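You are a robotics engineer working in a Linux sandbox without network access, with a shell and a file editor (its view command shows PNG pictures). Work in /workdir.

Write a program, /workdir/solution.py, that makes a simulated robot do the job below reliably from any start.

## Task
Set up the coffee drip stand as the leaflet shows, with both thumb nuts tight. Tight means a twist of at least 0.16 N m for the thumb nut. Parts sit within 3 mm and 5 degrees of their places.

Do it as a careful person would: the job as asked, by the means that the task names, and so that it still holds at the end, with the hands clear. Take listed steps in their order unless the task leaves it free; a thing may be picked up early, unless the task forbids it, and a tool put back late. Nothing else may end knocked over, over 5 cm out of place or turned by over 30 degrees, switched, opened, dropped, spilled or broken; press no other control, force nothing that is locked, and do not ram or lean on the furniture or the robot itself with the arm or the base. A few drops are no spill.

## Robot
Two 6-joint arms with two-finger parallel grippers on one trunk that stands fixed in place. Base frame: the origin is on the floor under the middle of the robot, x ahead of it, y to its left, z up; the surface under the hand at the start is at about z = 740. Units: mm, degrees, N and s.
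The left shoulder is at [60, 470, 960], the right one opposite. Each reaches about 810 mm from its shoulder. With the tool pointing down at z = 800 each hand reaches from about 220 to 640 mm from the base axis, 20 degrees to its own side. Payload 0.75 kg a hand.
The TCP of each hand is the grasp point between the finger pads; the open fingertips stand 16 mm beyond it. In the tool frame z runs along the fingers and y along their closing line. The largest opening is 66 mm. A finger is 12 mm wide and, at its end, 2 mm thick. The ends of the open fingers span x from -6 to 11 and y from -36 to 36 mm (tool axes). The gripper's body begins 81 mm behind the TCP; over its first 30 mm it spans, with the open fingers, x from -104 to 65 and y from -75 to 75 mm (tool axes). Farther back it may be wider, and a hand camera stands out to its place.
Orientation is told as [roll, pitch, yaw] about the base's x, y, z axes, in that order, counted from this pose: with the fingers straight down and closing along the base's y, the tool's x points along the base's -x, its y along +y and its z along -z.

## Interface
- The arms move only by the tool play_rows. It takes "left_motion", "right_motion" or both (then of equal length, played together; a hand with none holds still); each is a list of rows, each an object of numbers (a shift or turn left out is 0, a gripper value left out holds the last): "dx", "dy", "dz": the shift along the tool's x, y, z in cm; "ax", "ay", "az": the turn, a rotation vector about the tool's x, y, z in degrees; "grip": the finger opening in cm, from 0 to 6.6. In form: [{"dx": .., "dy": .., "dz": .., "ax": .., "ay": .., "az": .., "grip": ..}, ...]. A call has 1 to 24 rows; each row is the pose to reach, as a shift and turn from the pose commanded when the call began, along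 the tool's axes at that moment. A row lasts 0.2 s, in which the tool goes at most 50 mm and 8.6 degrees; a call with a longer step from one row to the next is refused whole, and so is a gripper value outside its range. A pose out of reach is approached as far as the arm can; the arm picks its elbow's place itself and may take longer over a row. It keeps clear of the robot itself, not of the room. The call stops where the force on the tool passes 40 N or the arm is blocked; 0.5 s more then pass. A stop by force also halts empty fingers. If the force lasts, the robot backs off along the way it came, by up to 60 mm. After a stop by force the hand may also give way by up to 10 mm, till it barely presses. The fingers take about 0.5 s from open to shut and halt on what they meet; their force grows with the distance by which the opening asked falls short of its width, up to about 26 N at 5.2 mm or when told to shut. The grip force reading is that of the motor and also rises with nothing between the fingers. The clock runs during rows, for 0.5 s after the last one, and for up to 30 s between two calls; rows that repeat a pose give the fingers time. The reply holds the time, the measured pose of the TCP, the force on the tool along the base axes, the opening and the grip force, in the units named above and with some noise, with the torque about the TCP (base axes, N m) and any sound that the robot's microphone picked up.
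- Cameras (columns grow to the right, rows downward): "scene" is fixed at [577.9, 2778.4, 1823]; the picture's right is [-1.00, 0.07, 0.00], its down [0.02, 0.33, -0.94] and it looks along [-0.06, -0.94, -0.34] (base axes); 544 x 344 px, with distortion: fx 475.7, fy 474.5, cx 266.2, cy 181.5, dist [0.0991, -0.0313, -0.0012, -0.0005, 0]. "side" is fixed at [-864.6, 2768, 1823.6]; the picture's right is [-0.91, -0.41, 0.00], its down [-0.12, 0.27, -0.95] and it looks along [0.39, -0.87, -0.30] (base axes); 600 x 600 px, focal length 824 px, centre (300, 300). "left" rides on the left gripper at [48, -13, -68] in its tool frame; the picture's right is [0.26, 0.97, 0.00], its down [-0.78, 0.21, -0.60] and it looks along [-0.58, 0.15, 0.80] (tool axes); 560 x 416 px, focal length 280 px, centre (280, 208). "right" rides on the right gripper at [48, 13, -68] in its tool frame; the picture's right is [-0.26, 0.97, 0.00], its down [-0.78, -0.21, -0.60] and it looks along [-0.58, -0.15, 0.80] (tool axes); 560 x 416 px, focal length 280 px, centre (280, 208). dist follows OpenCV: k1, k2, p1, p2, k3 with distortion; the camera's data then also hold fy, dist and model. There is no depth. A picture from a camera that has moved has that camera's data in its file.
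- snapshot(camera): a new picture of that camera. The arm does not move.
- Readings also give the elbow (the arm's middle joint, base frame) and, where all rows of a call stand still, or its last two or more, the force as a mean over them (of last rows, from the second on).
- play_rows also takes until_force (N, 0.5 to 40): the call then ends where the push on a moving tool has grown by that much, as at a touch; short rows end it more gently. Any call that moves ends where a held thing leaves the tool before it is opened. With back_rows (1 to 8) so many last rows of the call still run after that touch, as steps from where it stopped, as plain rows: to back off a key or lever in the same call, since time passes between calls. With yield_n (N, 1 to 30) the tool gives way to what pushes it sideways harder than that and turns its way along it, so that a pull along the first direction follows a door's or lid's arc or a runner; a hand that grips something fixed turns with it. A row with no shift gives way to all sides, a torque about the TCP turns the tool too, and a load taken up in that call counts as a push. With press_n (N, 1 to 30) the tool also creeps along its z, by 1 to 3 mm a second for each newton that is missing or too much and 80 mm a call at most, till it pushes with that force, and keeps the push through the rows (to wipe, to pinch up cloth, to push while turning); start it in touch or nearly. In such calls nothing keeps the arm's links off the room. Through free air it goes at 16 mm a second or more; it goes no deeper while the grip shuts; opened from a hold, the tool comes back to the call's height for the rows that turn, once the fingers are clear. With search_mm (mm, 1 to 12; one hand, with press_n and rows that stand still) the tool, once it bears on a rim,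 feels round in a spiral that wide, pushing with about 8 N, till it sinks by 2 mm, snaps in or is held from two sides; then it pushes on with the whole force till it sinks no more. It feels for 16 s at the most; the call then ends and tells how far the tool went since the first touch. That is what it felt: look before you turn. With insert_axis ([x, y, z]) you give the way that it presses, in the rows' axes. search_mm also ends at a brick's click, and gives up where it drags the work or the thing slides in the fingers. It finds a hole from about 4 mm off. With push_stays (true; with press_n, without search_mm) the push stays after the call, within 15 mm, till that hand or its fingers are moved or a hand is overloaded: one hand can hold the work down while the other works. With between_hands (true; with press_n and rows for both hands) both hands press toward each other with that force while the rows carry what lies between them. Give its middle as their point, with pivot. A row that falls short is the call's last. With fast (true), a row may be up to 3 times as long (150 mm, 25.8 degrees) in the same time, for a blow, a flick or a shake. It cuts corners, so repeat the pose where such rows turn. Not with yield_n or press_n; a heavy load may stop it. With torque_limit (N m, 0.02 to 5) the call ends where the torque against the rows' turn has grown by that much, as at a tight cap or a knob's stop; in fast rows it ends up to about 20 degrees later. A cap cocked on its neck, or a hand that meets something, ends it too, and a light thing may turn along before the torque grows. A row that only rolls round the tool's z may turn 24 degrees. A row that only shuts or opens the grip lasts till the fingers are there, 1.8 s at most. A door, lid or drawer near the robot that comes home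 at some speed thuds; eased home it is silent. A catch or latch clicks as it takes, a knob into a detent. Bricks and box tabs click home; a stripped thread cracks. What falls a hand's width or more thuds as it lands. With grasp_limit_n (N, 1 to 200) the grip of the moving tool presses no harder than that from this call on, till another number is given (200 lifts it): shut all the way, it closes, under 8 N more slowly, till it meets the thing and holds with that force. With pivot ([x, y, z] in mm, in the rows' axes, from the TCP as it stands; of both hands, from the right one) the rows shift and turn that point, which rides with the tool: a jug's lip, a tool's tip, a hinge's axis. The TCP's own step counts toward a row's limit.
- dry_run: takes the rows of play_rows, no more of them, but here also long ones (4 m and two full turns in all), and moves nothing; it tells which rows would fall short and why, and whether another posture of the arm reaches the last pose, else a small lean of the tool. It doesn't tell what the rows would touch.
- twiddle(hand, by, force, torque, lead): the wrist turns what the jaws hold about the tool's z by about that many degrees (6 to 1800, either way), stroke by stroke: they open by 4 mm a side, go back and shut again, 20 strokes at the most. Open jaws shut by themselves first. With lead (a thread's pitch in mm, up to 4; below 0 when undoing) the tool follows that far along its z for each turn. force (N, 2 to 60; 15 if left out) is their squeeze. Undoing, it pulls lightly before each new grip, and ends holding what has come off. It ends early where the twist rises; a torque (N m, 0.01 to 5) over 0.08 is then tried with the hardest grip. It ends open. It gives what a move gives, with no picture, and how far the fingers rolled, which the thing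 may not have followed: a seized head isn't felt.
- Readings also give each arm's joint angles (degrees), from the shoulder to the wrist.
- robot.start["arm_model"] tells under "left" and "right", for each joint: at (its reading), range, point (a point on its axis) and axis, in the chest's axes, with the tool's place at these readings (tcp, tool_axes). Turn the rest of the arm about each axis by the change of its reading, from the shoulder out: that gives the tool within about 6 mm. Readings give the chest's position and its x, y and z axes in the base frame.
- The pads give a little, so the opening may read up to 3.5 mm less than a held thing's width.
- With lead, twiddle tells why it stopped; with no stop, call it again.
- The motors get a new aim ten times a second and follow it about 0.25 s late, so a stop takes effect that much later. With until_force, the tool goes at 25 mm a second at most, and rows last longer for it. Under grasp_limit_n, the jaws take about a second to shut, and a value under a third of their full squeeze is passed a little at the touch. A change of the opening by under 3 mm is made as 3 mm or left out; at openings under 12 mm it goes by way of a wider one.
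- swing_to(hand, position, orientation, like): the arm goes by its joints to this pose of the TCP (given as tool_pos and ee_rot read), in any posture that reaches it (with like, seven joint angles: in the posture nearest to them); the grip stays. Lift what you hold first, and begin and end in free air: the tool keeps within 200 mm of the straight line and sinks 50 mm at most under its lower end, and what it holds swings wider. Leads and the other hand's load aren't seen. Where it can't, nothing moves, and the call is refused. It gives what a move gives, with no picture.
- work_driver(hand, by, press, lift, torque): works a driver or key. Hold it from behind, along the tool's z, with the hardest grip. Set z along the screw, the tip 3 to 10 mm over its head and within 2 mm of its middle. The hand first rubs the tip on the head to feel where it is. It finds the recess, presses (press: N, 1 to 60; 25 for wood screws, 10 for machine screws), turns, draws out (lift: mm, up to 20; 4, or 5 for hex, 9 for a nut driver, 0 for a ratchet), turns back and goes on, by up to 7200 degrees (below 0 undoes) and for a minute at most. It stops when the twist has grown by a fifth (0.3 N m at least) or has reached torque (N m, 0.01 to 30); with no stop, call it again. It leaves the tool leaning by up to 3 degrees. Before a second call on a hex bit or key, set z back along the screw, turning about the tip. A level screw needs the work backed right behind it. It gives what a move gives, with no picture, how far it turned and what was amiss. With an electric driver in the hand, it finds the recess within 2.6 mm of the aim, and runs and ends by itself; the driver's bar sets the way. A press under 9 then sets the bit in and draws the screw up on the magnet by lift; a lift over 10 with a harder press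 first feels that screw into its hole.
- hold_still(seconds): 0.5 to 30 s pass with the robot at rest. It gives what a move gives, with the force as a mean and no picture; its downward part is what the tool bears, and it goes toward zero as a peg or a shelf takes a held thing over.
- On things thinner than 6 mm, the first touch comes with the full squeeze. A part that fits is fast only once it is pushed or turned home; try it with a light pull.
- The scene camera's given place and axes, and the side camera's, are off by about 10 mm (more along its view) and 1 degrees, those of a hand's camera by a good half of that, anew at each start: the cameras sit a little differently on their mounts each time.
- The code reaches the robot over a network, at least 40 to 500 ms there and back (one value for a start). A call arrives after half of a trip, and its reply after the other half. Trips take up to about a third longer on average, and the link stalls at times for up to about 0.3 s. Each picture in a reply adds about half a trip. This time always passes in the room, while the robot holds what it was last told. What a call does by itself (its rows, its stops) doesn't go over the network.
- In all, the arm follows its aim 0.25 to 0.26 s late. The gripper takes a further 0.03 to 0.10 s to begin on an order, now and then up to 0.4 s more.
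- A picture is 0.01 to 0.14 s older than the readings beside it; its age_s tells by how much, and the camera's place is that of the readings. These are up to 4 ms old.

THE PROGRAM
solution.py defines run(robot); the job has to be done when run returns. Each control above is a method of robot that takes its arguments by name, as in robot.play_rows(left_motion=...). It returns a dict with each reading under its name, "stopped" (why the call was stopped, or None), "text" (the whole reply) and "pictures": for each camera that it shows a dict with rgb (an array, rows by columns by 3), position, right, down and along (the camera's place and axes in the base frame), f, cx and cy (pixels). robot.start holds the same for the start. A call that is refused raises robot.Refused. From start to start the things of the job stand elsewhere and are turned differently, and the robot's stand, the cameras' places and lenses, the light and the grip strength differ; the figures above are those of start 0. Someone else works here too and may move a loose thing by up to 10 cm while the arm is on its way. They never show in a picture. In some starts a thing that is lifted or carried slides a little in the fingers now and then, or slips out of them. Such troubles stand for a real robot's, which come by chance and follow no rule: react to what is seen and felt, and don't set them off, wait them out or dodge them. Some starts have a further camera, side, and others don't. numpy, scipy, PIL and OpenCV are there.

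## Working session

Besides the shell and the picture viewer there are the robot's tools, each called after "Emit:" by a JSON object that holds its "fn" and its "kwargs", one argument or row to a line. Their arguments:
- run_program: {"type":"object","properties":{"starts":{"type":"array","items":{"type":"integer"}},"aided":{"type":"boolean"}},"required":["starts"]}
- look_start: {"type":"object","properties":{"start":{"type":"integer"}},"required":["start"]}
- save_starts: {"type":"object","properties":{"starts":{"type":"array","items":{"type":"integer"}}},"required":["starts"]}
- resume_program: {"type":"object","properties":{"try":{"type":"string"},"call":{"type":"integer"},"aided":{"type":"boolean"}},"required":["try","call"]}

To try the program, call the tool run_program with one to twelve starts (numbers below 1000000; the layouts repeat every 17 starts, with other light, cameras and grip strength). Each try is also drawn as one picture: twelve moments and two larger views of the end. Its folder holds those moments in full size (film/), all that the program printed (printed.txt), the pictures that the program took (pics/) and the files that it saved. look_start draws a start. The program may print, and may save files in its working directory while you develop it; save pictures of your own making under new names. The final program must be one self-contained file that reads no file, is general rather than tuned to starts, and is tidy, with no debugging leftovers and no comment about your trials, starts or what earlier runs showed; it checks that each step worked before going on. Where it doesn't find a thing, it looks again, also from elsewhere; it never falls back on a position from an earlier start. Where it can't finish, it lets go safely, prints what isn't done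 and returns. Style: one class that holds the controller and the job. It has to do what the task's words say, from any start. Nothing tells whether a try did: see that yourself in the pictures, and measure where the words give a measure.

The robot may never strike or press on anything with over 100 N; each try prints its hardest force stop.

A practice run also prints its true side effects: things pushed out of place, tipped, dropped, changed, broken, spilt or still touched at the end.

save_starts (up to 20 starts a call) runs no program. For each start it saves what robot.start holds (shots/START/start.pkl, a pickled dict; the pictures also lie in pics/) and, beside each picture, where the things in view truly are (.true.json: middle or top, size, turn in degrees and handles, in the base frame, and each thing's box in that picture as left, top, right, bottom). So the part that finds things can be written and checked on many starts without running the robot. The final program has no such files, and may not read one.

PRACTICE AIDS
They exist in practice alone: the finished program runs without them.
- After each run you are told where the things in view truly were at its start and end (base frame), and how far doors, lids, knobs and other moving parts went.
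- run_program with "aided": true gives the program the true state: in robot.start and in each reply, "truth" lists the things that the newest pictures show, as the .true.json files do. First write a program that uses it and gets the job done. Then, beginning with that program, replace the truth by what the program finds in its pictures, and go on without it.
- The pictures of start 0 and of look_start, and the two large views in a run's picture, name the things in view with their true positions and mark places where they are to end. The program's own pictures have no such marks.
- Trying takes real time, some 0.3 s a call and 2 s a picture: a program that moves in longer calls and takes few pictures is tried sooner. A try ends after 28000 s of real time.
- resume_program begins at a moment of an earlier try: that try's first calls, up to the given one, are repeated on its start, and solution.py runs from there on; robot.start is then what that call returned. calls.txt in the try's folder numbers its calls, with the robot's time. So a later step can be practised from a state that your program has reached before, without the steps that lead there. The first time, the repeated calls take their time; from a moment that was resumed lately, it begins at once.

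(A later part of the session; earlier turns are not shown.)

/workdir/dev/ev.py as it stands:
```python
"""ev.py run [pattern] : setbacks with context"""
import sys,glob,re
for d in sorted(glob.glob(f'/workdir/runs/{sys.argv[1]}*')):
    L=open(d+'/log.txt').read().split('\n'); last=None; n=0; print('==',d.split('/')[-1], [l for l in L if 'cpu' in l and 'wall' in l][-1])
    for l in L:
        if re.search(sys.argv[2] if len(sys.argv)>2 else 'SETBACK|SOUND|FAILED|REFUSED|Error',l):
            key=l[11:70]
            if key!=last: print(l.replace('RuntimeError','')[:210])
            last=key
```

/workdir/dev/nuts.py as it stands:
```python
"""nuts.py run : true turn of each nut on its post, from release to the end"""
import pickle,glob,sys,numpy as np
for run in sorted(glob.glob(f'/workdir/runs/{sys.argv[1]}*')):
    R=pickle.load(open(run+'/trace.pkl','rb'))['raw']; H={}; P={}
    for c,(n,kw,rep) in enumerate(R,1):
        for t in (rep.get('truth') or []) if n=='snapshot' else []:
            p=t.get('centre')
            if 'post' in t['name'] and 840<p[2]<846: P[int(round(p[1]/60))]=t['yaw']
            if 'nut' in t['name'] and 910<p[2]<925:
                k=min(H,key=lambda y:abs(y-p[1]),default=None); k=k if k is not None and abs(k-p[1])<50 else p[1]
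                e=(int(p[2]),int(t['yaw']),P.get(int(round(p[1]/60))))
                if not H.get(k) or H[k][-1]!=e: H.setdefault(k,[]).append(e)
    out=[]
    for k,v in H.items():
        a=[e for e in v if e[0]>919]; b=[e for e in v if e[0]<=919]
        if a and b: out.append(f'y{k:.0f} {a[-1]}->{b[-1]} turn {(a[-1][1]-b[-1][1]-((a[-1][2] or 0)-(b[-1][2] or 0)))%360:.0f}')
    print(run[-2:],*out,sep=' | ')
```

Emit:
{"fn": "run_program", "kwargs": {
  "starts": [85,86,87,89,91,93,95,96,97,99,100,101],
  "aided": true
}}

```text
start 85: the program ran to its end; ended at 2128 s after 1048 calls; force stops 0; side effects: ds brush is still touched; picture: runs/021_start85/film.png
truly, at the start (base frame, mm): drip pan middle [574.0, 412.0, 757.0], turned 91.0 degrees; drip grid middle [538.0, -275.0, 766.0], turned -90.0 degrees; stand bridge middle [326.0, 74.0, 762.0], turned -96.0 degrees; coffee brush middle [320.0, -360.0, 787.0], turned -90.0 degrees; coffee beaker middle [422.0, 230.0, 785.0], turned -90.0 degrees; filter cup middle [418.0, -177.0, 777.0], turned 87.0 degrees; press disc middle [417.0, -398.0, 767.0], turned -103.0 degrees; filter lid middle [320.0, -220.0, 761.0], turned 55.0 degrees; stand post middle [380.0, 415.0, 825.0], turned -90.0 degrees; coffee beaker middle [536.0, 224.0, 785.0], turned 86.0 degrees; filter cup middle [430.0, -283.0, 777.0], turned -90.0 degrees; press disc middle [293.0, -428.0, 764.0], turned -179.0 degrees; filter lid middle [316.0, 340.0, 761.0], turned -166.0 degrees; stand post middle [445.0, 415.0, 825.0], turned -90.0 degrees; thumb nut middle [309.0, 427.0, 755.0], turned -130.0 degrees; thumb nut middle [436.0, 374.0, 755.0], turned 176.0 degrees
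truly, at the end (base frame, mm): drip pan middle [461.0, 16.0, 775.0], turned -90.0 degrees; drip grid middle [461.0, 16.0, 788.0], turned -90.0 degrees; stand bridge middle [460.0, 14.0, 902.0], turned -90.0 degrees; coffee brush middle [313.0, -395.0, 1053.0], turned -91.0 degrees; coffee beaker middle [462.0, 67.0, 821.0], turned 113.0 degrees; filter cup middle [461.0, 67.0, 921.0], turned -4.0 degrees; press disc middle [461.0, 67.0, 930.0], turned 11.0 degrees; filter lid middle [462.0, -37.0, 957.0], turned -18.0 degrees; stand post middle [460.0, 145.0, 843.0], turned -2.0 degrees; coffee beaker middle [461.0, -37.0, 821.0], turned 120.0 degrees; filter cup middle [461.0, -37.0, 921.0], turned 0.0 degrees; press disc middle [461.0, -37.0, 930.0], turned 90.0 degrees; filter lid middle [461.0, 67.0, 957.0], turned 119.0 degrees; stand post middle [460.0, -115.0, 843.0], turned -93.0 degrees; thumb nut middle [460.0, 145.0, 915.0], turned -153.0 degrees; thumb nut middle [460.0, -115.0, 915.0], turned -66.0 degrees
Not done: brush. The reason: the right arm was stopped: out of reach.
1048 calls 2128s drops ['grid', 'beaker', 'bridge', 'disc', 'brush']; FAILED brush; 19

start 86: the program ran to its end; ended at 2096 s after 1162 calls; force stops 0; side effects: none; picture: runs/021_start86/film.png
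truly, at the start (base frame, mm): drip pan middle [673.0, 364.0, 757.0], turned 160.0 degrees; drip grid middle [638.0, -275.0, 766.0], turned -90.0 degrees; stand bridge middle [392.0, 31.0, 762.0], turned -90.0 degrees; coffee brush middle [420.0, -360.0, 787.0], turned -90.0 degrees; coffee beaker middle [508.0, 239.0, 785.0], turned -70.0 degrees; filter cup middle [530.0, -195.0, 777.0], turned -90.0 degrees; press disc middle [436.0, -206.0, 767.0], turned 85.0 degrees; filter lid middle [440.0, -275.0, 761.0], turned -90.0 degrees; stand post middle [480.0, 415.0, 825.0], turned -90.0 degrees; coffee beaker middle [510.0, 348.0, 785.0], turned 25.0 degrees; filter cup middle [530.0, -283.0, 777.0], turned -90.0 degrees; press disc middle [486.0, -408.0, 767.0], turned 161.0 degrees; filter lid middle [372.0, 434.0, 759.0], turned -128.0 degrees; stand post middle [545.0, 415.0, 825.0], turned -90.0 degrees; thumb nut middle [652.0, 167.0, 755.0], turned -151.0 degrees; thumb nut middle [361.0, 256.0, 749.0], turned 120.0 degrees
truly, at the end (base frame, mm): drip pan middle [559.0, 15.0, 775.0], turned 90.0 degrees; drip grid middle [559.0, 15.0, 788.0], turned -90.0 degrees; stand bridge middle [560.0, 15.0, 902.0], turned -90.0 degrees; coffee brush middle [561.0, 16.0, 917.0], turned 41.0 degrees; coffee beaker middle [560.0, -37.0, 821.0], turned -130.0 degrees; filter cup middle [560.0, -36.0, 921.0], turned -135.0 degrees; filter lid middle [559.0, -37.0, 957.0], turned -29.0 degrees; stand post middle [560.0, 145.0, 843.0], turned -2.0 degrees; coffee beaker middle [559.0, 67.0, 821.0], turned -95.0 degrees; filter cup middle [560.0, 68.0, 921.0], turned -148.0 degrees; press disc middle [561.0, 67.0, 930.0], turned -169.0 degrees; filter lid middle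 [560.0, 67.0, 957.0], turned 58.0 degrees; stand post middle [560.0, -115.0, 843.0], turned -93.0 degrees; thumb nut middle [560.0, -115.0, 915.0], turned 87.0 degrees; thumb nut middle [560.0, 145.0, 915.0], turned 93.0 degrees
1162 calls 2096s drops ['beaker', 'bridge', 'disc', 'brush']; 8

start 87: the program ran to its end; ended at 1130 s after 549 calls; force stops 0; side effects: none; picture: runs/021_start87/film.png
truly, at the start (base frame, mm): drip pan middle [632.0, 255.0, 757.0], turned -90.0 degrees; drip grid middle [638.0, -325.0, 766.0], turned -90.0 degrees; stand bridge middle [418.0, -35.0, 762.0], turned -90.0 degrees; coffee brush middle [420.0, -410.0, 787.0], turned -90.0 degrees; coffee beaker middle [514.0, 199.0, 785.0], turned -100.0 degrees; filter cup middle [607.0, -484.0, 773.0], turned -171.0 degrees; press disc middle [534.0, -249.0, 767.0], turned 13.0 degrees; filter lid middle [482.0, -441.0, 761.0], turned -74.0 degrees; stand post middle [480.0, 365.0, 825.0], turned -90.0 degrees; coffee beaker middle [382.0, 343.0, 785.0], turned 87.0 degrees; filter cup middle [482.0, -349.0, 777.0], turned 154.0 degrees; press disc middle [363.0, -316.0, 766.0], turned -91.0 degrees; filter lid middle [376.0, 248.0, 761.0], turned -81.0 degrees; stand post middle [545.0, 365.0, 825.0], turned -90.0 degrees; thumb nut middle [419.0, 158.0, 755.0], turned -135.0 degrees; thumb nut middle [360.0, 163.0, 749.0], turned 126.0 degrees
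truly, at the end (base frame, mm): drip pan middle [561.0, -34.0, 775.0], turned -90.0 degrees; drip grid middle [561.0, -34.0, 788.0], turned -90.0 degrees; stand bridge middle [459.0, -42.0, 761.0], turned -89.0 degrees; coffee brush middle [420.0, -410.0, 787.0], turned -90.0 degrees; coffee beaker middle [560.0, -85.0, 821.0], turned 161.0 degrees; filter cup middle [607.0, -484.0, 773.0], turned -171.0 degrees; press disc middle [534.0, -249.0, 767.0], turned 13.0 degrees; filter lid middle [482.0, -441.0, 761.0], turned -74.0 degrees; stand post middle [560.0, 95.0, 843.0], turned 0.0 degrees; coffee beaker middle [561.0, 18.0, 821.0], turned -3.0 degrees; filter cup middle [482.0, -349.0, 777.0], turned 154.0 degrees; press disc middle [362.0, -316.0, 765.0], turned -91.0 degrees; filter lid middle [376.0, 248.0, 761.0], turned -81.0 degrees; stand post middle [560.0, -165.0, 843.0], turned -180.0 degrees; thumb nut middle [419.0, 158.0, 755.0], turned -135.0 degrees; thumb nut middle [360.0, 163.0, 749.0], turned 126.0 degrees
Not done: bridge, nut, cup, disc, lid, brush. The reason: no grip takes the bridge to its place.
549 calls 1130s drops ['post']; FAILED bridge; 14

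start 89: the program ran to its end; ended at 1978 s after 1091 calls; force stops 1, the hardest at 40 N; side effects: none; picture: runs/021_start89/film.png
truly, at the start (base frame, mm): drip pan middle [582.0, 205.0, 757.0], turned -90.0 degrees; drip grid middle [588.0, -375.0, 766.0], turned -90.0 degrees; stand bridge middle [368.0, -85.0, 762.0], turned -90.0 degrees; coffee brush middle [370.0, -460.0, 787.0], turned -90.0 degrees; coffee beaker middle [472.0, 130.0, 785.0], turned -90.0 degrees; filter cup middle [480.0, -295.0, 777.0], turned -90.0 degrees; press disc middle [336.0, -286.0, 767.0], turned -158.0 degrees; filter lid middle [366.0, -371.0, 761.0], turned -180.0 degrees; stand post middle [430.0, 315.0, 825.0], turned -90.0 degrees; coffee beaker middle [494.0, 242.0, 785.0], turned -179.0 degrees; filter cup middle [452.0, -464.0, 777.0], turned 102.0 degrees; press disc middle [546.0, -524.0, 765.0], turned -114.0 degrees; filter lid middle [378.0, 250.0, 761.0], turned -90.0 degrees; stand post middle [495.0, 315.0, 825.0], turned -90.0 degrees; thumb nut middle [308.0, 303.0, 754.0], turned -89.0 degrees; thumb nut middle [582.0, 356.0, 749.0], turned -85.0 degrees
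truly, at the end (base frame, mm): drip pan middle [511.0, -84.0, 775.0], turned -90.0 degrees; drip grid middle [512.0, -84.0, 788.0], turned -90.0 degrees; stand bridge middle [510.0, -84.0, 902.0], turned -90.0 degrees; coffee brush middle [511.0, -84.0, 917.0], turned -120.0 degrees; coffee beaker middle [513.0, -137.0, 821.0], turned -56.0 degrees; filter cup middle [510.0, -33.0, 921.0], turned 5.0 degrees; press disc middle [511.0, -136.0, 930.0], turned 109.0 degrees; filter lid middle [510.0, -137.0, 957.0], turned 106.0 degrees; stand post middle [510.0, 45.0, 843.0], turned -92.0 degrees; coffee beaker middle [511.0, -32.0, 821.0], turned 90.0 degrees; filter cup middle [510.0, -136.0, 921.0], turned -169.0 degrees; press disc middle [511.0, -33.0, 930.0], turned 35.0 degrees; filter lid middle [510.0, -33.0, 957.0], turned -166.0 degrees; stand post middle [511.0, -214.0, 843.0], turned -2.0 degrees; thumb nut middle [511.0, -214.0, 915.0], turned 5.0 degrees; thumb nut middle [510.0, 45.0, 915.0], turned -180.0 degrees
1091 calls 1978s drops []; 7

start 91: the program ran to its end; ended at 2670 s after 1465 calls; force stops 1, the hardest at 40 N; side effects: none; picture: runs/021_start91/film.png
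truly, at the start (base frame, mm): drip pan middle [682.0, 255.0, 757.0], turned -90.0 degrees; drip grid middle [746.0, -361.0, 762.0], turned -125.0 degrees; stand bridge middle [468.0, -35.0, 762.0], turned -90.0 degrees; coffee brush middle [470.0, -410.0, 787.0], turned -90.0 degrees; coffee beaker middle [574.0, 195.0, 785.0], turned 91.0 degrees; filter cup middle [580.0, -245.0, 777.0], turned -90.0 degrees; press disc middle [451.0, -235.0, 767.0], turned -102.0 degrees; filter lid middle [490.0, -325.0, 761.0], turned -90.0 degrees; stand post middle [530.0, 365.0, 825.0], turned -90.0 degrees; coffee beaker middle [443.0, 394.0, 785.0], turned 123.0 degrees; filter cup middle [580.0, -333.0, 777.0], turned -90.0 degrees; press disc middle [463.0, -478.0, 764.0], turned -134.0 degrees; filter lid middle [456.0, 260.0, 761.0], turned -80.0 degrees; stand post middle [595.0, 365.0, 825.0], turned -90.0 degrees; thumb nut middle [501.0, 152.0, 755.0], turned -49.0 degrees; thumb nut middle [414.0, 148.0, 753.0], turned -87.0 degrees
truly, at the end (base frame, mm): drip pan middle [613.0, -35.0, 775.0], turned -90.0 degrees; drip grid middle [613.0, -34.0, 788.0], turned -90.0 degrees; stand bridge middle [612.0, -34.0, 902.0], turned -90.0 degrees; coffee brush middle [612.0, -34.0, 917.0], turned 178.0 degrees; coffee beaker middle [612.0, 19.0, 821.0], turned 136.0 degrees; filter cup middle [612.0, -87.0, 921.0], turned -134.0 degrees; press disc middle [611.0, 17.0, 930.0], turned -16.0 degrees; filter lid middle [612.0, 19.0, 957.0], turned 15.0 degrees; stand post middle [612.0, -164.0, 843.0], turned 177.0 degrees; coffee beaker middle [613.0, -86.0, 821.0], turned -26.0 degrees; filter cup middle [612.0, 18.0, 921.0], turned -148.0 degrees; press disc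 middle [612.0, -88.0, 930.0], turned 74.0 degrees; filter lid middle [613.0, -87.0, 957.0], turned 156.0 degrees; stand post middle [612.0, 96.0, 843.0], turned -2.0 degrees; thumb nut middle [612.0, -164.0, 915.0], turned -153.0 degrees; thumb nut middle [612.0, 96.0, 915.0], turned 28.0 degrees
1465 calls 2670s drops ['disc', 'nut', 'lid', 'brush']; 10

start 93: the program ran to its end; ended at 1809 s after 908 calls; force stops 0; side effects: none; picture: runs/021_start93/film.png
truly, at the start (base frame, mm): drip pan middle [605.0, 306.0, 757.0], turned 60.0 degrees; drip grid middle [588.0, -325.0, 766.0], turned -90.0 degrees; stand bridge middle [352.0, -15.0, 762.0], turned -100.0 degrees; coffee brush middle [370.0, -410.0, 787.0], turned -90.0 degrees; coffee beaker middle [471.0, 204.0, 785.0], turned 92.0 degrees; filter cup middle [480.0, -245.0, 777.0], turned -90.0 degrees; press disc middle [361.0, -244.0, 767.0], turned -92.0 degrees; filter lid middle [352.0, -351.0, 761.0], turned -12.0 degrees; stand post middle [430.0, 365.0, 825.0], turned -90.0 degrees; coffee beaker middle [362.0, 415.0, 782.0], turned 1.0 degrees; filter cup middle [497.0, -335.0, 777.0], turned 4.0 degrees; press disc middle [433.0, -412.0, 767.0], turned -29.0 degrees; filter lid middle [348.0, 295.0, 761.0], turned -15.0 degrees; stand post middle [495.0, 365.0, 825.0], turned -90.0 degrees; thumb nut middle [311.0, 217.0, 749.0], turned 105.0 degrees; thumb nut middle [404.0, 215.0, 755.0], turned 147.0 degrees
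truly, at the end (base frame, mm): drip pan middle [510.0, -36.0, 775.0], turned 90.0 degrees; drip grid middle [511.0, -35.0, 788.0], turned -90.0 degrees; stand bridge middle [510.0, -34.0, 902.0], turned -90.0 degrees; coffee brush middle [510.0, -35.0, 917.0], turned 61.0 degrees; coffee beaker middle [512.0, -88.0, 821.0], turned 33.0 degrees; filter cup middle [510.0, 18.0, 921.0], turned -122.0 degrees; press disc middle [510.0, 18.0, 930.0], turned -7.0 degrees; filter lid middle [510.0, -87.0, 957.0], turned 93.0 degrees; stand post middle [510.0, 95.0, 843.0], turned -2.0 degrees; coffee beaker middle [511.0, 17.0, 821.0], turned 34.0 degrees; filter cup middle [511.0, -87.0, 921.0], turned 94.0 degrees; press disc middle [510.0, -87.0, 930.0], turned 47.0 degrees; filter lid middle [511.0, 18.0, 957.0], turned -119.0 degrees; stand post middle [510.0, -165.0, 843.0], turned -2.0 degrees; thumb nut middle [510.0, -165.0, 915.0], turned 78.0 degrees; thumb nut middle [510.0, 95.0, 915.0], turned -80.0 degrees
908 calls 1809s drops []; 2

start 95: the program ran to its end; ended at 2019 s after 954 calls; force stops 0; side effects: none; picture: runs/021_start95/film.png
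truly, at the start (base frame, mm): drip pan middle [637.0, 328.0, 757.0], turned -59.0 degrees; drip grid middle [638.0, -368.0, 766.0], turned 114.0 degrees; stand bridge middle [368.0, -35.0, 762.0], turned -90.0 degrees; coffee brush middle [370.0, -410.0, 787.0], turned -90.0 degrees; coffee beaker middle [472.0, 180.0, 785.0], turned -90.0 degrees; filter cup middle [480.0, -245.0, 777.0], turned -90.0 degrees; press disc middle [345.0, -243.0, 767.0], turned 47.0 degrees; filter lid middle [482.0, -440.0, 761.0], turned -147.0 degrees; stand post middle [430.0, 365.0, 825.0], turned -90.0 degrees; coffee beaker middle [455.0, 262.0, 785.0], turned -25.0 degrees; filter cup middle [480.0, -333.0, 777.0], turned -90.0 degrees; press disc middle [376.0, -460.0, 767.0], turned -10.0 degrees; filter lid middle [335.0, 267.0, 761.0], turned 175.0 degrees; stand post middle [495.0, 365.0, 825.0], turned -90.0 degrees; thumb nut middle [358.0, 145.0, 755.0], turned 57.0 degrees; thumb nut middle [313.0, 349.0, 751.0], turned -123.0 degrees
truly, at the end (base frame, mm): drip pan middle [510.0, -35.0, 775.0], turned -90.0 degrees; drip grid middle [510.0, -34.0, 788.0], turned 90.0 degrees; stand bridge middle [510.0, -35.0, 902.0], turned -90.0 degrees; coffee brush middle [510.0, -35.0, 917.0], turned -119.0 degrees; coffee beaker middle [510.0, -87.0, 821.0], turned 180.0 degrees; filter cup middle [510.0, 17.0, 921.0], turned -123.0 degrees; press disc middle [510.0, 18.0, 930.0], turned -14.0 degrees; filter lid middle [511.0, -87.0, 957.0], turned -41.0 degrees; stand post middle [510.0, 95.0, 843.0], turned -2.0 degrees; coffee beaker middle [510.0, 18.0, 821.0], turned -115.0 degrees; filter cup middle [510.0, -87.0, 921.0], turned 0.0 degrees; press disc middle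 [511.0, -86.0, 930.0], turned -87.0 degrees; filter lid middle [510.0, 17.0, 957.0], turned 97.0 degrees; stand post middle [510.0, -165.0, 843.0], turned 88.0 degrees; thumb nut middle [510.0, -165.0, 915.0], turned -169.0 degrees; thumb nut middle [510.0, 94.0, 915.0], turned -162.0 degrees
954 calls 2019s drops ['pan', 'post', 'bridge', 'disc', 'lid']; 5

start 96: the program ran to its end; ended at 1763 s after 914 calls; force stops 0; side effects: none; picture: runs/021_start96/film.png
truly, at the start (base frame, mm): drip pan middle [638.0, 197.0, 757.0], turned 72.0 degrees; drip grid middle [647.0, -491.0, 762.0], turned 176.0 degrees; stand bridge middle [368.0, -135.0, 762.0], turned -90.0 degrees; coffee brush middle [370.0, -510.0, 787.0], turned -90.0 degrees; coffee beaker middle [460.0, 164.0, 785.0], turned -17.0 degrees; filter cup middle [480.0, -345.0, 777.0], turned -90.0 degrees; press disc middle [485.0, -420.0, 767.0], turned 53.0 degrees; filter lid middle [390.0, -425.0, 761.0], turned -90.0 degrees; stand post middle [430.0, 265.0, 825.0], turned -90.0 degrees; coffee beaker middle [328.0, 183.0, 785.0], turned -13.0 degrees; filter cup middle [573.0, -396.0, 777.0], turned 97.0 degrees; press disc middle [313.0, -344.0, 766.0], turned -100.0 degrees; filter lid middle [354.0, 275.0, 761.0], turned -62.0 degrees; stand post middle [495.0, 265.0, 825.0], turned -90.0 degrees; thumb nut middle [361.0, 112.0, 755.0], turned -133.0 degrees; thumb nut middle [605.0, -87.0, 755.0], turned 173.0 degrees
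truly, at the end (base frame, mm): drip pan middle [510.0, -134.0, 775.0], turned 90.0 degrees; drip grid middle [510.0, -134.0, 788.0], turned -90.0 degrees; stand bridge middle [511.0, -136.0, 902.0], turned -90.0 degrees; coffee brush middle [511.0, -135.0, 917.0], turned -91.0 degrees; coffee beaker middle [509.0, -82.0, 821.0], turned -77.0 degrees; filter cup middle [511.0, -187.0, 921.0], turned 119.0 degrees; filter lid middle [511.0, -188.0, 957.0], turned 104.0 degrees; stand post middle [510.0, -5.0, 843.0], turned -90.0 degrees; coffee beaker middle [510.0, -185.0, 821.0], turned 0.0 degrees; filter cup middle [511.0, -83.0, 921.0], turned -174.0 degrees; press disc middle [510.0, -84.0, 930.0], turned 139.0 degrees; filter lid middle [511.0, -84.0, 957.0], turned -152.0 degrees; stand post middle [510.0, -265.0, 843.0], turned 177.0 degrees; thumb nut middle [510.0, -5.0, 915.0], turned 53.0 degrees; thumb nut middle [510.0, -265.0, 915.0], turned -36.0 degrees; sugar pot middle [505.0, 617.0, 766.0], turned -125.0 degrees
914 calls 1763s drops []; 0

start 97: the program ran to its end; ended at 2569 s after 1121 calls; force stops 0; side effects: none; picture: runs/021_start97/film.png
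truly, at the start (base frame, mm): drip pan middle [689.0, 324.0, 757.0], turned 22.0 degrees; drip grid middle [675.0, -334.0, 762.0], turned -30.0 degrees; stand bridge middle [418.0, 15.0, 762.0], turned -90.0 degrees; coffee brush middle [420.0, -360.0, 787.0], turned -90.0 degrees; coffee beaker middle [522.0, 230.0, 785.0], turned -90.0 degrees; filter cup middle [556.0, -180.0, 777.0], turned 89.0 degrees; press disc middle [380.0, -172.0, 767.0], turned 1.0 degrees; filter lid middle [413.0, -257.0, 761.0], turned 135.0 degrees; stand post middle [480.0, 415.0, 825.0], turned -90.0 degrees; coffee beaker middle [522.0, 320.0, 785.0], turned -90.0 degrees; filter cup middle [635.0, -188.0, 777.0], turned 150.0 degrees; press disc middle [504.0, -377.0, 767.0], turned 175.0 degrees; filter lid middle [413.0, 226.0, 761.0], turned 12.0 degrees; stand post middle [545.0, 415.0, 825.0], turned -90.0 degrees; thumb nut middle [650.0, 95.0, 755.0], turned 74.0 degrees; thumb nut middle [363.0, 309.0, 752.0], turned 43.0 degrees
truly, at the end (base frame, mm): drip pan middle [563.0, 15.0, 775.0], turned -91.0 degrees; drip grid middle [563.0, 16.0, 788.0], turned 89.0 degrees; stand bridge middle [563.0, 15.0, 902.0], turned -91.0 degrees; coffee brush middle [564.0, 16.0, 917.0], turned 43.0 degrees; coffee beaker middle [563.0, -37.0, 821.0], turned 177.0 degrees; filter cup middle [564.0, 67.0, 921.0], turned 57.0 degrees; press disc middle [565.0, 68.0, 930.0], turned 14.0 degrees; filter lid middle [561.0, -38.0, 957.0], turned -152.0 degrees; stand post middle [565.0, 145.0, 843.0], turned 178.0 degrees; coffee beaker middle [563.0, 68.0, 821.0], turned -166.0 degrees; filter cup middle [562.0, -37.0, 921.0], turned -147.0 degrees; press disc middle [562.0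, -37.0, 930.0], turned 120.0 degrees; filter lid middle [564.0, 68.0, 957.0], turned -49.0 degrees; stand post middle [561.0, -114.0, 843.0], turned -2.0 degrees; thumb nut middle [565.0, 145.0, 915.0], turned 143.0 degrees; thumb nut middle [561.0, -114.0, 915.0], turned 45.0 degrees
1121 calls 2569s drops ['pan', 'grid', 'disc']; 7

start 99: the program ran to its end; ended at 2120 s after 912 calls; force stops 0; side effects: none; picture: runs/021_start99/film.png
truly, at the start (base frame, mm): drip pan middle [590.0, 387.0, 757.0], turned 93.0 degrees; drip grid middle [588.0, -325.0, 766.0], turned -90.0 degrees; stand bridge middle [368.0, -35.0, 762.0], turned -90.0 degrees; coffee brush middle [370.0, -410.0, 787.0], turned -90.0 degrees; coffee beaker middle [376.0, 290.0, 785.0], turned -100.0 degrees; filter cup middle [480.0, -245.0, 777.0], turned -90.0 degrees; press disc middle [332.0, -254.0, 767.0], turned 153.0 degrees; filter lid middle [395.0, -345.0, 761.0], turned 96.0 degrees; stand post middle [430.0, 365.0, 825.0], turned -90.0 degrees; coffee beaker middle [656.0, 220.0, 782.0], turned 8.0 degrees; filter cup middle [546.0, -485.0, 773.0], turned 31.0 degrees; press disc middle [470.0, -321.0, 767.0], turned -162.0 degrees; filter lid middle [356.0, 375.0, 761.0], turned 96.0 degrees; stand post middle [495.0, 365.0, 825.0], turned -90.0 degrees; thumb nut middle [328.0, 185.0, 755.0], turned -8.0 degrees; thumb nut middle [581.0, 227.0, 755.0], turned -26.0 degrees
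truly, at the end (base frame, mm): drip pan middle [511.0, -34.0, 775.0], turned 90.0 degrees; drip grid middle [511.0, -35.0, 788.0], turned -90.0 degrees; stand bridge middle [511.0, -34.0, 902.0], turned -90.0 degrees; coffee brush middle [512.0, -33.0, 917.0], turned 91.0 degrees; coffee beaker middle [511.0, 16.0, 821.0], turned -102.0 degrees; filter cup middle [510.0, 17.0, 921.0], turned -149.0 degrees; press disc middle [512.0, -87.0, 930.0], turned -131.0 degrees; filter lid middle [511.0, -87.0, 957.0], turned -173.0 degrees; stand post middle [511.0, 95.0, 843.0], turned -2.0 degrees; coffee beaker middle [511.0, -87.0, 821.0], turned -51.0 degrees; filter cup middle [511.0, -87.0, 921.0], turned 152.0 degrees; press disc middle [511.0, 18.0, 930.0], turned -72.0 degrees; filter lid middle [511.0, 17.0, 957.0], turned 141.0 degrees; stand post middle [511.0, -165.0, 843.0], turned -2.0 degrees; thumb nut middle [511.0, -164.0, 915.0], turned 117.0 degrees; thumb nut middle [511.0, 95.0, 915.0], turned -57.0 degrees
912 calls 2120s drops ['beaker', 'bridge', 'brush']; 3

start 100: the program ran to its end; ended at 1286 s after 748 calls; force stops 0; side effects: ds nut1 on the floor; picture: runs/021_start100/film.png
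truly, at the start (base frame, mm): drip pan middle [601.0, 320.0, 757.0], turned 103.0 degrees; drip grid middle [652.0, -391.0, 762.0], turned -42.0 degrees; stand bridge middle [368.0, -35.0, 762.0], turned -90.0 degrees; coffee brush middle [370.0, -410.0, 787.0], turned -90.0 degrees; coffee beaker middle [472.0, 180.0, 785.0], turned -90.0 degrees; filter cup middle [475.0, -256.0, 777.0], turned 19.0 degrees; press disc middle [390.0, -240.0, 767.0], turned -90.0 degrees; filter lid middle [368.0, -330.0, 761.0], turned 5.0 degrees; stand post middle [430.0, 365.0, 825.0], turned -90.0 degrees; coffee beaker middle [472.0, 270.0, 785.0], turned -90.0 degrees; filter cup middle [480.0, -333.0, 777.0], turned -90.0 degrees; press disc middle [432.0, -421.0, 767.0], turned -54.0 degrees; filter lid middle [378.0, 300.0, 761.0], turned -90.0 degrees; stand post middle [495.0, 365.0, 825.0], turned -90.0 degrees; thumb nut middle [383.0, 218.0, 755.0], turned -9.0 degrees; thumb nut middle [314.0, 151.0, 753.0], turned -99.0 degrees
truly, at the end (base frame, mm): drip pan middle [510.0, -35.0, 775.0], turned 90.0 degrees; drip grid middle [511.0, -35.0, 788.0], turned -90.0 degrees; stand bridge middle [511.0, -34.0, 902.0], turned -90.0 degrees; coffee brush middle [511.0, -33.0, 917.0], turned 63.0 degrees; coffee beaker middle [511.0, -86.0, 821.0], turned 166.0 degrees; filter cup middle [510.0, 17.0, 921.0], turned -11.0 degrees; press disc middle [510.0, 18.0, 930.0], turned -29.0 degrees; filter lid middle [511.0, -87.0, 957.0], turned 110.0 degrees; stand post middle [510.0, 95.0, 843.0], turned 0.0 degrees; coffee beaker middle [511.0, 17.0, 821.0], turned 165.0 degrees; filter cup middle [511.0, -87.0, 921.0], turned 0.0 degrees; press disc middle [511.0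, -87.0, 930.0], turned 37.0 degrees; filter lid middle [511.0, 17.0, 957.0], turned 166.0 degrees; stand post middle [510.0, -165.0, 843.0], turned 0.0 degrees; thumb nut middle [383.0, 218.0, 755.0], turned -9.0 degrees
748 calls 1286s drops ['nut']; FAILED nut; 19

start 101: the program ran to its end; ended at 1852 s after 934 calls; force stops 0; side effects: none; picture: runs/021_start101/film.png
truly, at the start (base frame, mm): drip pan middle [683.0, 362.0, 757.0], turned -77.0 degrees; drip grid middle [686.0, -359.0, 762.0], turned -90.0 degrees; stand bridge middle [418.0, 15.0, 762.0], turned -90.0 degrees; coffee brush middle [420.0, -360.0, 787.0], turned -90.0 degrees; coffee beaker middle [522.0, 230.0, 785.0], turned -90.0 degrees; filter cup middle [618.0, -182.0, 777.0], turned -15.0 degrees; press disc middle [509.0, -180.0, 767.0], turned -108.0 degrees; filter lid middle [504.0, -421.0, 760.0], turned 148.0 degrees; stand post middle [480.0, 415.0, 825.0], turned -90.0 degrees; coffee beaker middle [556.0, 346.0, 785.0], turned 59.0 degrees; filter cup middle [545.0, -270.0, 777.0], turned 99.0 degrees; press disc middle [595.0, -413.0, 767.0], turned -155.0 degrees; filter lid middle [421.0, 305.0, 761.0], turned -102.0 degrees; stand post middle [545.0, 415.0, 825.0], turned -90.0 degrees; thumb nut middle [430.0, 213.0, 755.0], turned -90.0 degrees; thumb nut middle [363.0, 374.0, 751.0], turned -64.0 degrees
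truly, at the end (base frame, mm): drip pan middle [561.0, 15.0, 775.0], turned -90.0 degrees; drip grid middle [560.0, 16.0, 788.0], turned -90.0 degrees; stand bridge middle [559.0, 14.0, 902.0], turned -90.0 degrees; coffee brush middle [559.0, 14.0, 917.0], turned -14.0 degrees; coffee beaker middle [560.0, -37.0, 821.0], turned -150.0 degrees; filter cup middle [560.0, -37.0, 921.0], turned -46.0 degrees; press disc middle [559.0, -38.0, 930.0], turned -136.0 degrees; filter lid middle [559.0, -37.0, 957.0], turned -107.0 degrees; stand post middle [560.0, 144.0, 843.0], turned -2.0 degrees; coffee beaker middle [560.0, 67.0, 821.0], turned -61.0 degrees; filter cup middle [559.0, 66.0, 921.0], turned 51.0 degrees; press disc middle [559.0, 66.0, 930.0], turned -124.0 degrees; filter lid middle [559.0, 67.0, 957.0], turned -176.0 degrees; stand post middle [560.0, -115.0, 843.0], turned -3.0 degrees; thumb nut middle [560.0, 144.0, 915.0], turned -164.0 degrees; thumb nut middle [560.0, -115.0, 915.0], turned -48.0 degrees
934 calls 1852s drops []; 1
```

```bash
cd /workdir; python3 dev/ev.py 021 'SETBACK|FAILED|REFUSED|Error|DROP|TIP|adopt' | grep -v -E '^ +4[0-9] .*adopt' | grep -v 'practice drop' | cut -c1-150; python3 dev/nuts.py 021
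```

```text
== 021_start100  748  1286 cpu 162 wall 2165
  58   123   adopt nut 0.77 [317.1 151.  748.8] tilt 61
 316   558 SETBACK ('the left arm was stopped: out of reach')
 353   633 SETBACK ('the nut cannot be seated as it is held')
 357   646 DROP nut 20/25 [336.   14.8 843.2] tilt 1
 374   668   adopt nut 0.60 [336.2  15.7 763.1] tilt 178
 376   679 SETBACK ('the left arm was stopped: out of reach')
 391   707 PUT nut right [357.1 -50.6 756.1] TIP 57
 396   718 SETBACK ('the right arm was stopped: out of reach')
 399   720 SETBACK ('the nut cannot be seated as it is held')
 420   736 FAILED nut the nut cannot be seated as it is held
 423   738 SETBACK ('the nut cannot be seated as it is held')
 431   755 SETBACK ('the cup is not where it was')
 445   782   adopt cup 0.69 [ 552.2 -270.8  747.7] tilt 0
== 021_start101  934  1852 cpu 122 wall 3205
  58   130   adopt lid 0.90 [ 511.1 -414.1  746.7] tilt 18
  71   151   adopt nut 0.80 [369.9 378.5 744.5] tilt 46
 662  1354 SETBACK ('the cup cannot be seated as it is held')
== 021_start85 1048  2128 cpu 151 wall 3358
  58   116   adopt disc 0.74 [ 296.  -425.   744.8] tilt 14
 111   215 DROP grid 5/14 [ 546.7 -201.5  795.3] tilt 1
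 128   239   adopt grid 0.81 [ 547.3 -200.1  757. ] tilt 6
 169   322 SETBACK ('the beaker is not where it was')
 183   344   adopt beaker 0.64 [538.6 291.1 747.9] tilt 3
 225   427 DROP beaker 20/22 [463.   68.6 828.7] tilt 0
 242   456   adopt beaker 0.70 [461.9  68.3 784.6] tilt 2
 390   761 DROP bridge 12/15 [452.3  25.8 962.9] tilt 0
 414   808   adopt bridge 0.71 [316.3  25.5 755.6] tilt 0
 824  1749 DROP disc 3/26 [ 295.  -427.3  819.2] tilt 12
 841  1772   adopt disc 0.79 [ 293.3 -456.8  739.9] tilt 1
 957  1991 DROP brush 12/28 [ 444.3 -274.5  867.3] tilt 6
 974  2019   adopt brush 0.77 [ 445.3 -279.4  756.8] tilt 90
 991  2060 SETBACK ('the right arm was stopped: out of reach')
1036  2110 FAILED brush the right arm was stopped: out of reach
1041  2115 SETBACK ('the right arm was stopped: out of reach')
== 021_start86 1162  2096 cpu 139 wall 3547
  58   104   adopt lid 0.94 [374.3 434.4 745.9] tilt 15
 219   375 DROP beaker 22/24 [556.8  73.3 826.7] tilt 0
 236   396   adopt beaker 0.72 [559.   71.1 784. ] tilt 1
 365   600 SETBACK ('the left arm was stopped: stopped in row 6 (left hand): the held thing left the tool; the commanded pose is now the measured one'
 379   624   adopt bridge 0.67 [400.9  40.9 754.8] tilt 7
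 393   648 SETBACK ('the right arm was stopped: stopped in row 7 (right hand): the held thing left the tool; the commanded pose is now the measured on
 409   674   adopt bridge 0.65 [401.9  39.9 754.8] tilt 7
 424   696 SETBACK ('the bridge cannot be seated as it is held')
 448   732 DROP bridge 3/14 [420.2  12.8 835.7] tilt 1
 465   756   adopt bridge 0.82 [421.   11.5 755.9] tilt 0
 921  1684 DROP disc 4/29 [ 435.1 -204.6  821.6] tilt 1
 938  1709   adopt disc 0.83 [ 435.1 -206.2  747.9] tilt 0
 941  1718 SETBACK ('the disc is not where it was')
 955  1738   adopt disc 0.82 [ 507.  -227.6  747.9] tilt 0
1108  1999 DROP brush 1/24 [ 421.3 -358.6  788.8] tilt 0
1126  2024   adopt brush 0.82 [ 423.5 -357.7  748. ] tilt 0
== 021_start87  549  1130 cpu 110 wall 1721
  58   130   adopt disc 0.78 [ 367.1 -318.6  747.5] tilt 19
  70   160   adopt cup 0.62 [ 604.2 -480.4  743.1] tilt 17
  83   190   adopt nut 0.59 [363.4 160.5 741.3] tilt 9
 115   259   adopt beaker 0.65 [496.4 271.1 747.8] tilt 2
 273   581 DROP post 13/20 [496.3 108.3 800. ] tilt 4
 297   628 SETBACK ('the post is not where it was')
 312   660   adopt post 0.75 [501.7  85.5 773.7] tilt 90
 404   872 SETBACK ('the right arm was stopped: stopped in row 8 (right hand): the held thing left the tool; the commanded pose is now the measured on
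 418   900   adopt bridge 0.87 [457.9 -44.8 754.3] tilt 12
 418   900 SETBACK ('no grip takes the bridge to its place')
 432   926   adopt bridge 0.88 [458.  -44.9 754. ] tilt 12
 432   926 SETBACK ('no grip takes the bridge to its place')
 446   951   adopt bridge 0.86 [457.8 -44.6 754.4] tilt 12
 446   951 SETBACK ('no grip takes the bridge to its place')
 460   976   adopt bridge 0.87 [458.2 -44.9 754. ] tilt 12
 460   976 SETBACK ('no grip takes the bridge to its place')
 474  1000   adopt bridge 0.87 [458.  -44.8 754.1] tilt 12
 474  1000 SETBACK ('no grip takes the bridge to its place')
 488  1023   adopt bridge 0.87 [457.9 -44.8 754. ] tilt 12
 488  1023 SETBACK ('no grip takes the bridge to its place')
 502  1046   adopt bridge 0.88 [457.9 -44.7 754.1] tilt 12
 502  1046 SETBACK ('no grip takes the bridge to its place')
 516  1069   adopt bridge 0.87 [457.9 -44.9 754.1] tilt 12
 516  1069 SETBACK ('no grip takes the bridge to its place')
 530  1094   adopt bridge 0.87 [457.8 -44.7 753.9] tilt 12
 530  1094 SETBACK ('no grip takes the bridge to its place')
 544  1118   adopt bridge 0.86 [457.7 -44.9 754. ] tilt 12
 544  1118 SETBACK ('no grip takes the bridge to its place')
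 544  1118 FAILED bridge no grip takes the bridge to its place
== 021_start89 1091  1978 cpu 155 wall 3365
  58   105   adopt disc 0.82 [ 547.1 -525.1  745.5] tilt 16
  71   126   adopt nut 0.75 [592.9 348.3 739.6] tilt 13
  83   146   adopt nut 0.63 [325.3 301.  753.9] tilt 91
 413   698 SETBACK ('the left arm was stopped: out of reach')
 424   711 SETBACK ("the left arm was stopped: stopped in row 4 (left hand): the force on the tool passed its limit at 40 N (the readings are from aft
 432   723 SETBACK ('the left arm was stopped: out of reach')
 770  1415 SETBACK ('the cup is not where it was')
 796  1476   adopt cup 0.75 [ 410.4 -312.4  747.7] tilt 1
== 021_start91 1465  2670 cpu 213 wall 4996
  58   121   adopt disc 0.67 [ 463.  -472.9  744.8] tilt 14
  71   141   adopt nut 0.50 [403.2 148.6 745.2] tilt 36
  83   164 SETBACK ('the fingers missed the pan')
  89   172 SETBACK ('the grip on the pan is blocked')
 183   346 SETBACK ('the pan does not go in')
 208   389   adopt nut 0.41 [397.1 149.6 750.8] tilt 91
 355   662 SETBACK ('the grip on the beaker is blocked')
 406   749   adopt cup 0.66 [ 579.1 -331.1  747.7] tilt 0
 551  1010 DROP disc 1/2 [ 456.5 -249.7  788.6] tilt 0
 568  1032   adopt disc 0.74 [ 457.2 -249.6  747.9] tilt 0
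 601  1086 SETBACK ('the right arm was stopped: stopped in row 1 (right hand): the force on the tool passed its limit at 40 N (the readings are from a
 645  1158 SETBACK ('the nut is not where it was')
 661  1183   adopt nut 0.48 [405.4 151.4 742.9] tilt 25
 698  1242 DROP nut 18/19 [606.8  99.3 955.5] tilt 0
 721  1271   adopt nut 0.66 [507.5 222.2 762.9] tilt 180
 731  1290 PUT nut left [454.2 -47.3 761.2] TIP 86
 756  1332   adopt nut 0.60 [438.  -47.8 761.6] tilt 90
 804  1416   adopt nut 0.82 [448.7  -5.8 747.9] tilt 0
1313  2418 DROP lid 20/31 [534.6  83.3 939.4] tilt 10
1330  2438   adopt lid 0.89 [538.1  83.6 759.7] tilt 30
1406  2570 DROP brush 18/23 [ 580.1  -51.9 1006.6] tilt 0
1429  2603   adopt brush 0.66 [564.5 -52.1 778.4] tilt 107
== 021_start93  908  1809 cpu 122 wall 2993
  58   122   adopt beaker 0.77 [359.1 405.9 746.4] tilt 14
 637  1333 SETBACK ('the cup sits askew')
 712  1463 SETBACK ('the disc is not where it was')
 726  1485   adopt disc 0.80 [ 427.4 -301.2  747.9] tilt 1
== 021_start95  954  2019 cpu 135 wall 3324
  58   138   adopt nut 0.77 [316.7 346.3 744.5] tilt 47
  72   164 DROP pan 3/22 [630.  326.1 781.3] tilt 1
  89   189   adopt pan 0.91 [628.8 326.  748. ] tilt 0
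 235   479 DROP post 4/19 [482.9 340.1 796.2] tilt 0
 338   682 DROP bridge 12/15 [500.3 -47.5 952.4] tilt 0
 361   727   adopt bridge 0.77 [383.  -47.  755.7] tilt 0
 771  1685 DROP disc 14/25 [ 514.4 -280.5  924. ] tilt 5
 788  1710   adopt disc 0.77 [ 512.2 -282.8  747.9] tilt 0
 834  1800 DROP lid 12/29 [381.5 172.5 856.1] tilt 13
 851  1825   adopt lid 0.96 [379.2 172.3 748. ] tilt 0
== 021_start96  914  1763 cpu 102 wall 3246
  58   119   adopt disc 0.76 [ 311.8 -345.5  748.6] tilt 20
== 021_start97 1121  2569 cpu 185 wall 4312
  58   147   adopt nut 0.75 [373.5 305.4 745.7] tilt 50
  94   226 SETBACK ('the left arm was stopped: stopped in row 4 (left hand): the held thing left the tool; the commanded pose is now the measured one'
 108   250   adopt pan 0.94 [691.8 316.9 749.8] tilt 0
 120   271 DROP pan 3/25 [683.9 319.9 780.9] tilt 0
 137   298   adopt pan 0.89 [683.7 319.9 748.3] tilt 0
 182   394 DROP grid 19/44 [ 533.8 -233.   824.6] tilt 39
 199   423   adopt grid 0.66 [ 539.7 -226.8  778.3] tilt 52
 456   976   adopt brush 0.77 [ 419.2 -364.6  747.9] tilt 0
 772  1813 SETBACK ('the left arm was stopped: stopped in row 7 (left hand): the held thing left the tool; the commanded pose is now the measured one'
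 840  1961 SETBACK ('the cup is not where it was')
 857  2001   adopt cup 0.62 [ 555.3 -249.4  747.6] tilt 0
 944  2195 DROP disc 13/21 [ 570.6 -178.4  945.7] tilt 5
 961  2226   adopt disc 0.73 [ 571.8 -176.1  747.9] tilt 1
1067  2452 SETBACK ('the brush is not where it was')
1082  2479   adopt brush 0.77 [ 419.3 -364.6  747.9] tilt 0
== 021_start99  912  2120 cpu 127 wall 3373
  58   140   adopt beaker 0.68 [649.  225.3 743.8] tilt 16
  71   172   adopt cup 0.63 [ 556.  -473.6  743.8] tilt 16
 195   441 DROP beaker 16/24 [476.4  96.8 824.3] tilt 5
 212   469   adopt beaker 0.59 [468.3  89.3 765.9] tilt 7
 340   746 DROP bridge 3/16 [358.7 -48.3 819.1] tilt 0
 357   776   adopt bridge 0.75 [358.1 -49.7 755.6] tilt 0
 855  2004 DROP brush 29/34 [498.2 -45.6 991.9] tilt 0
 872  2036   adopt brush 0.82 [499.1 -47.3 907.1] tilt 1
00
01 | y-115 (922, 94, -1.0)->(915, -48, -3.0) turn 140 | y145 (922, -60, 0.0)->(915, -164, -2.0) turn 102
85 | y-115 (922, 56, -90.0)->(915, -66, -93.0) turn 119 | y145 (922, -39, 0.0)->(915, -153, -2.0) turn 112
86 | y145 (922, -148, 0.0)->(915, 93, -2.0) turn 117 | y-115 (922, -150, -90.0)->(915, 87, -93.0) turn 120
87
89 | y45 (922, -60, -90.0)->(915, -180, -92.0) turn 118 | y-215 (922, 120, 0.0)->(915, 5, -2.0) turn 113
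91 | y-164 (922, -34, -180.0)->(915, -153, 177.0) turn 116 | y96 (922, -153, 1.0)->(915, 28, -2.0) turn 176
93 | y95 (922, 43, 0.0)->(915, -80, -2.0) turn 121 | y-165 (922, -166, -1.0)->(915, 78, -2.0) turn 115
95 | y95 (920, -162, 0.0)->(915, -162, -2.0) turn 358 | y-165 (922, -50, 90.0)->(915, -169, 88.0) turn 117
96 | y-5 (922, -148, -90.0)->(915, 53, -90.0) turn 159 | y-265 (922, 82, -180.0)->(915, -36, 177.0) turn 115
97 | y-115 (922, -175, 0.0)->(915, 45, -2.0) turn 138 | y145 (922, 13, -180.0)->(915, 143, 178.0) turn 228
99 | y-165 (922, -127, 0.0)->(915, 117, -2.0) turn 114 | y95 (922, 64, 0.0)->(915, -57, -2.0) turn 119
```

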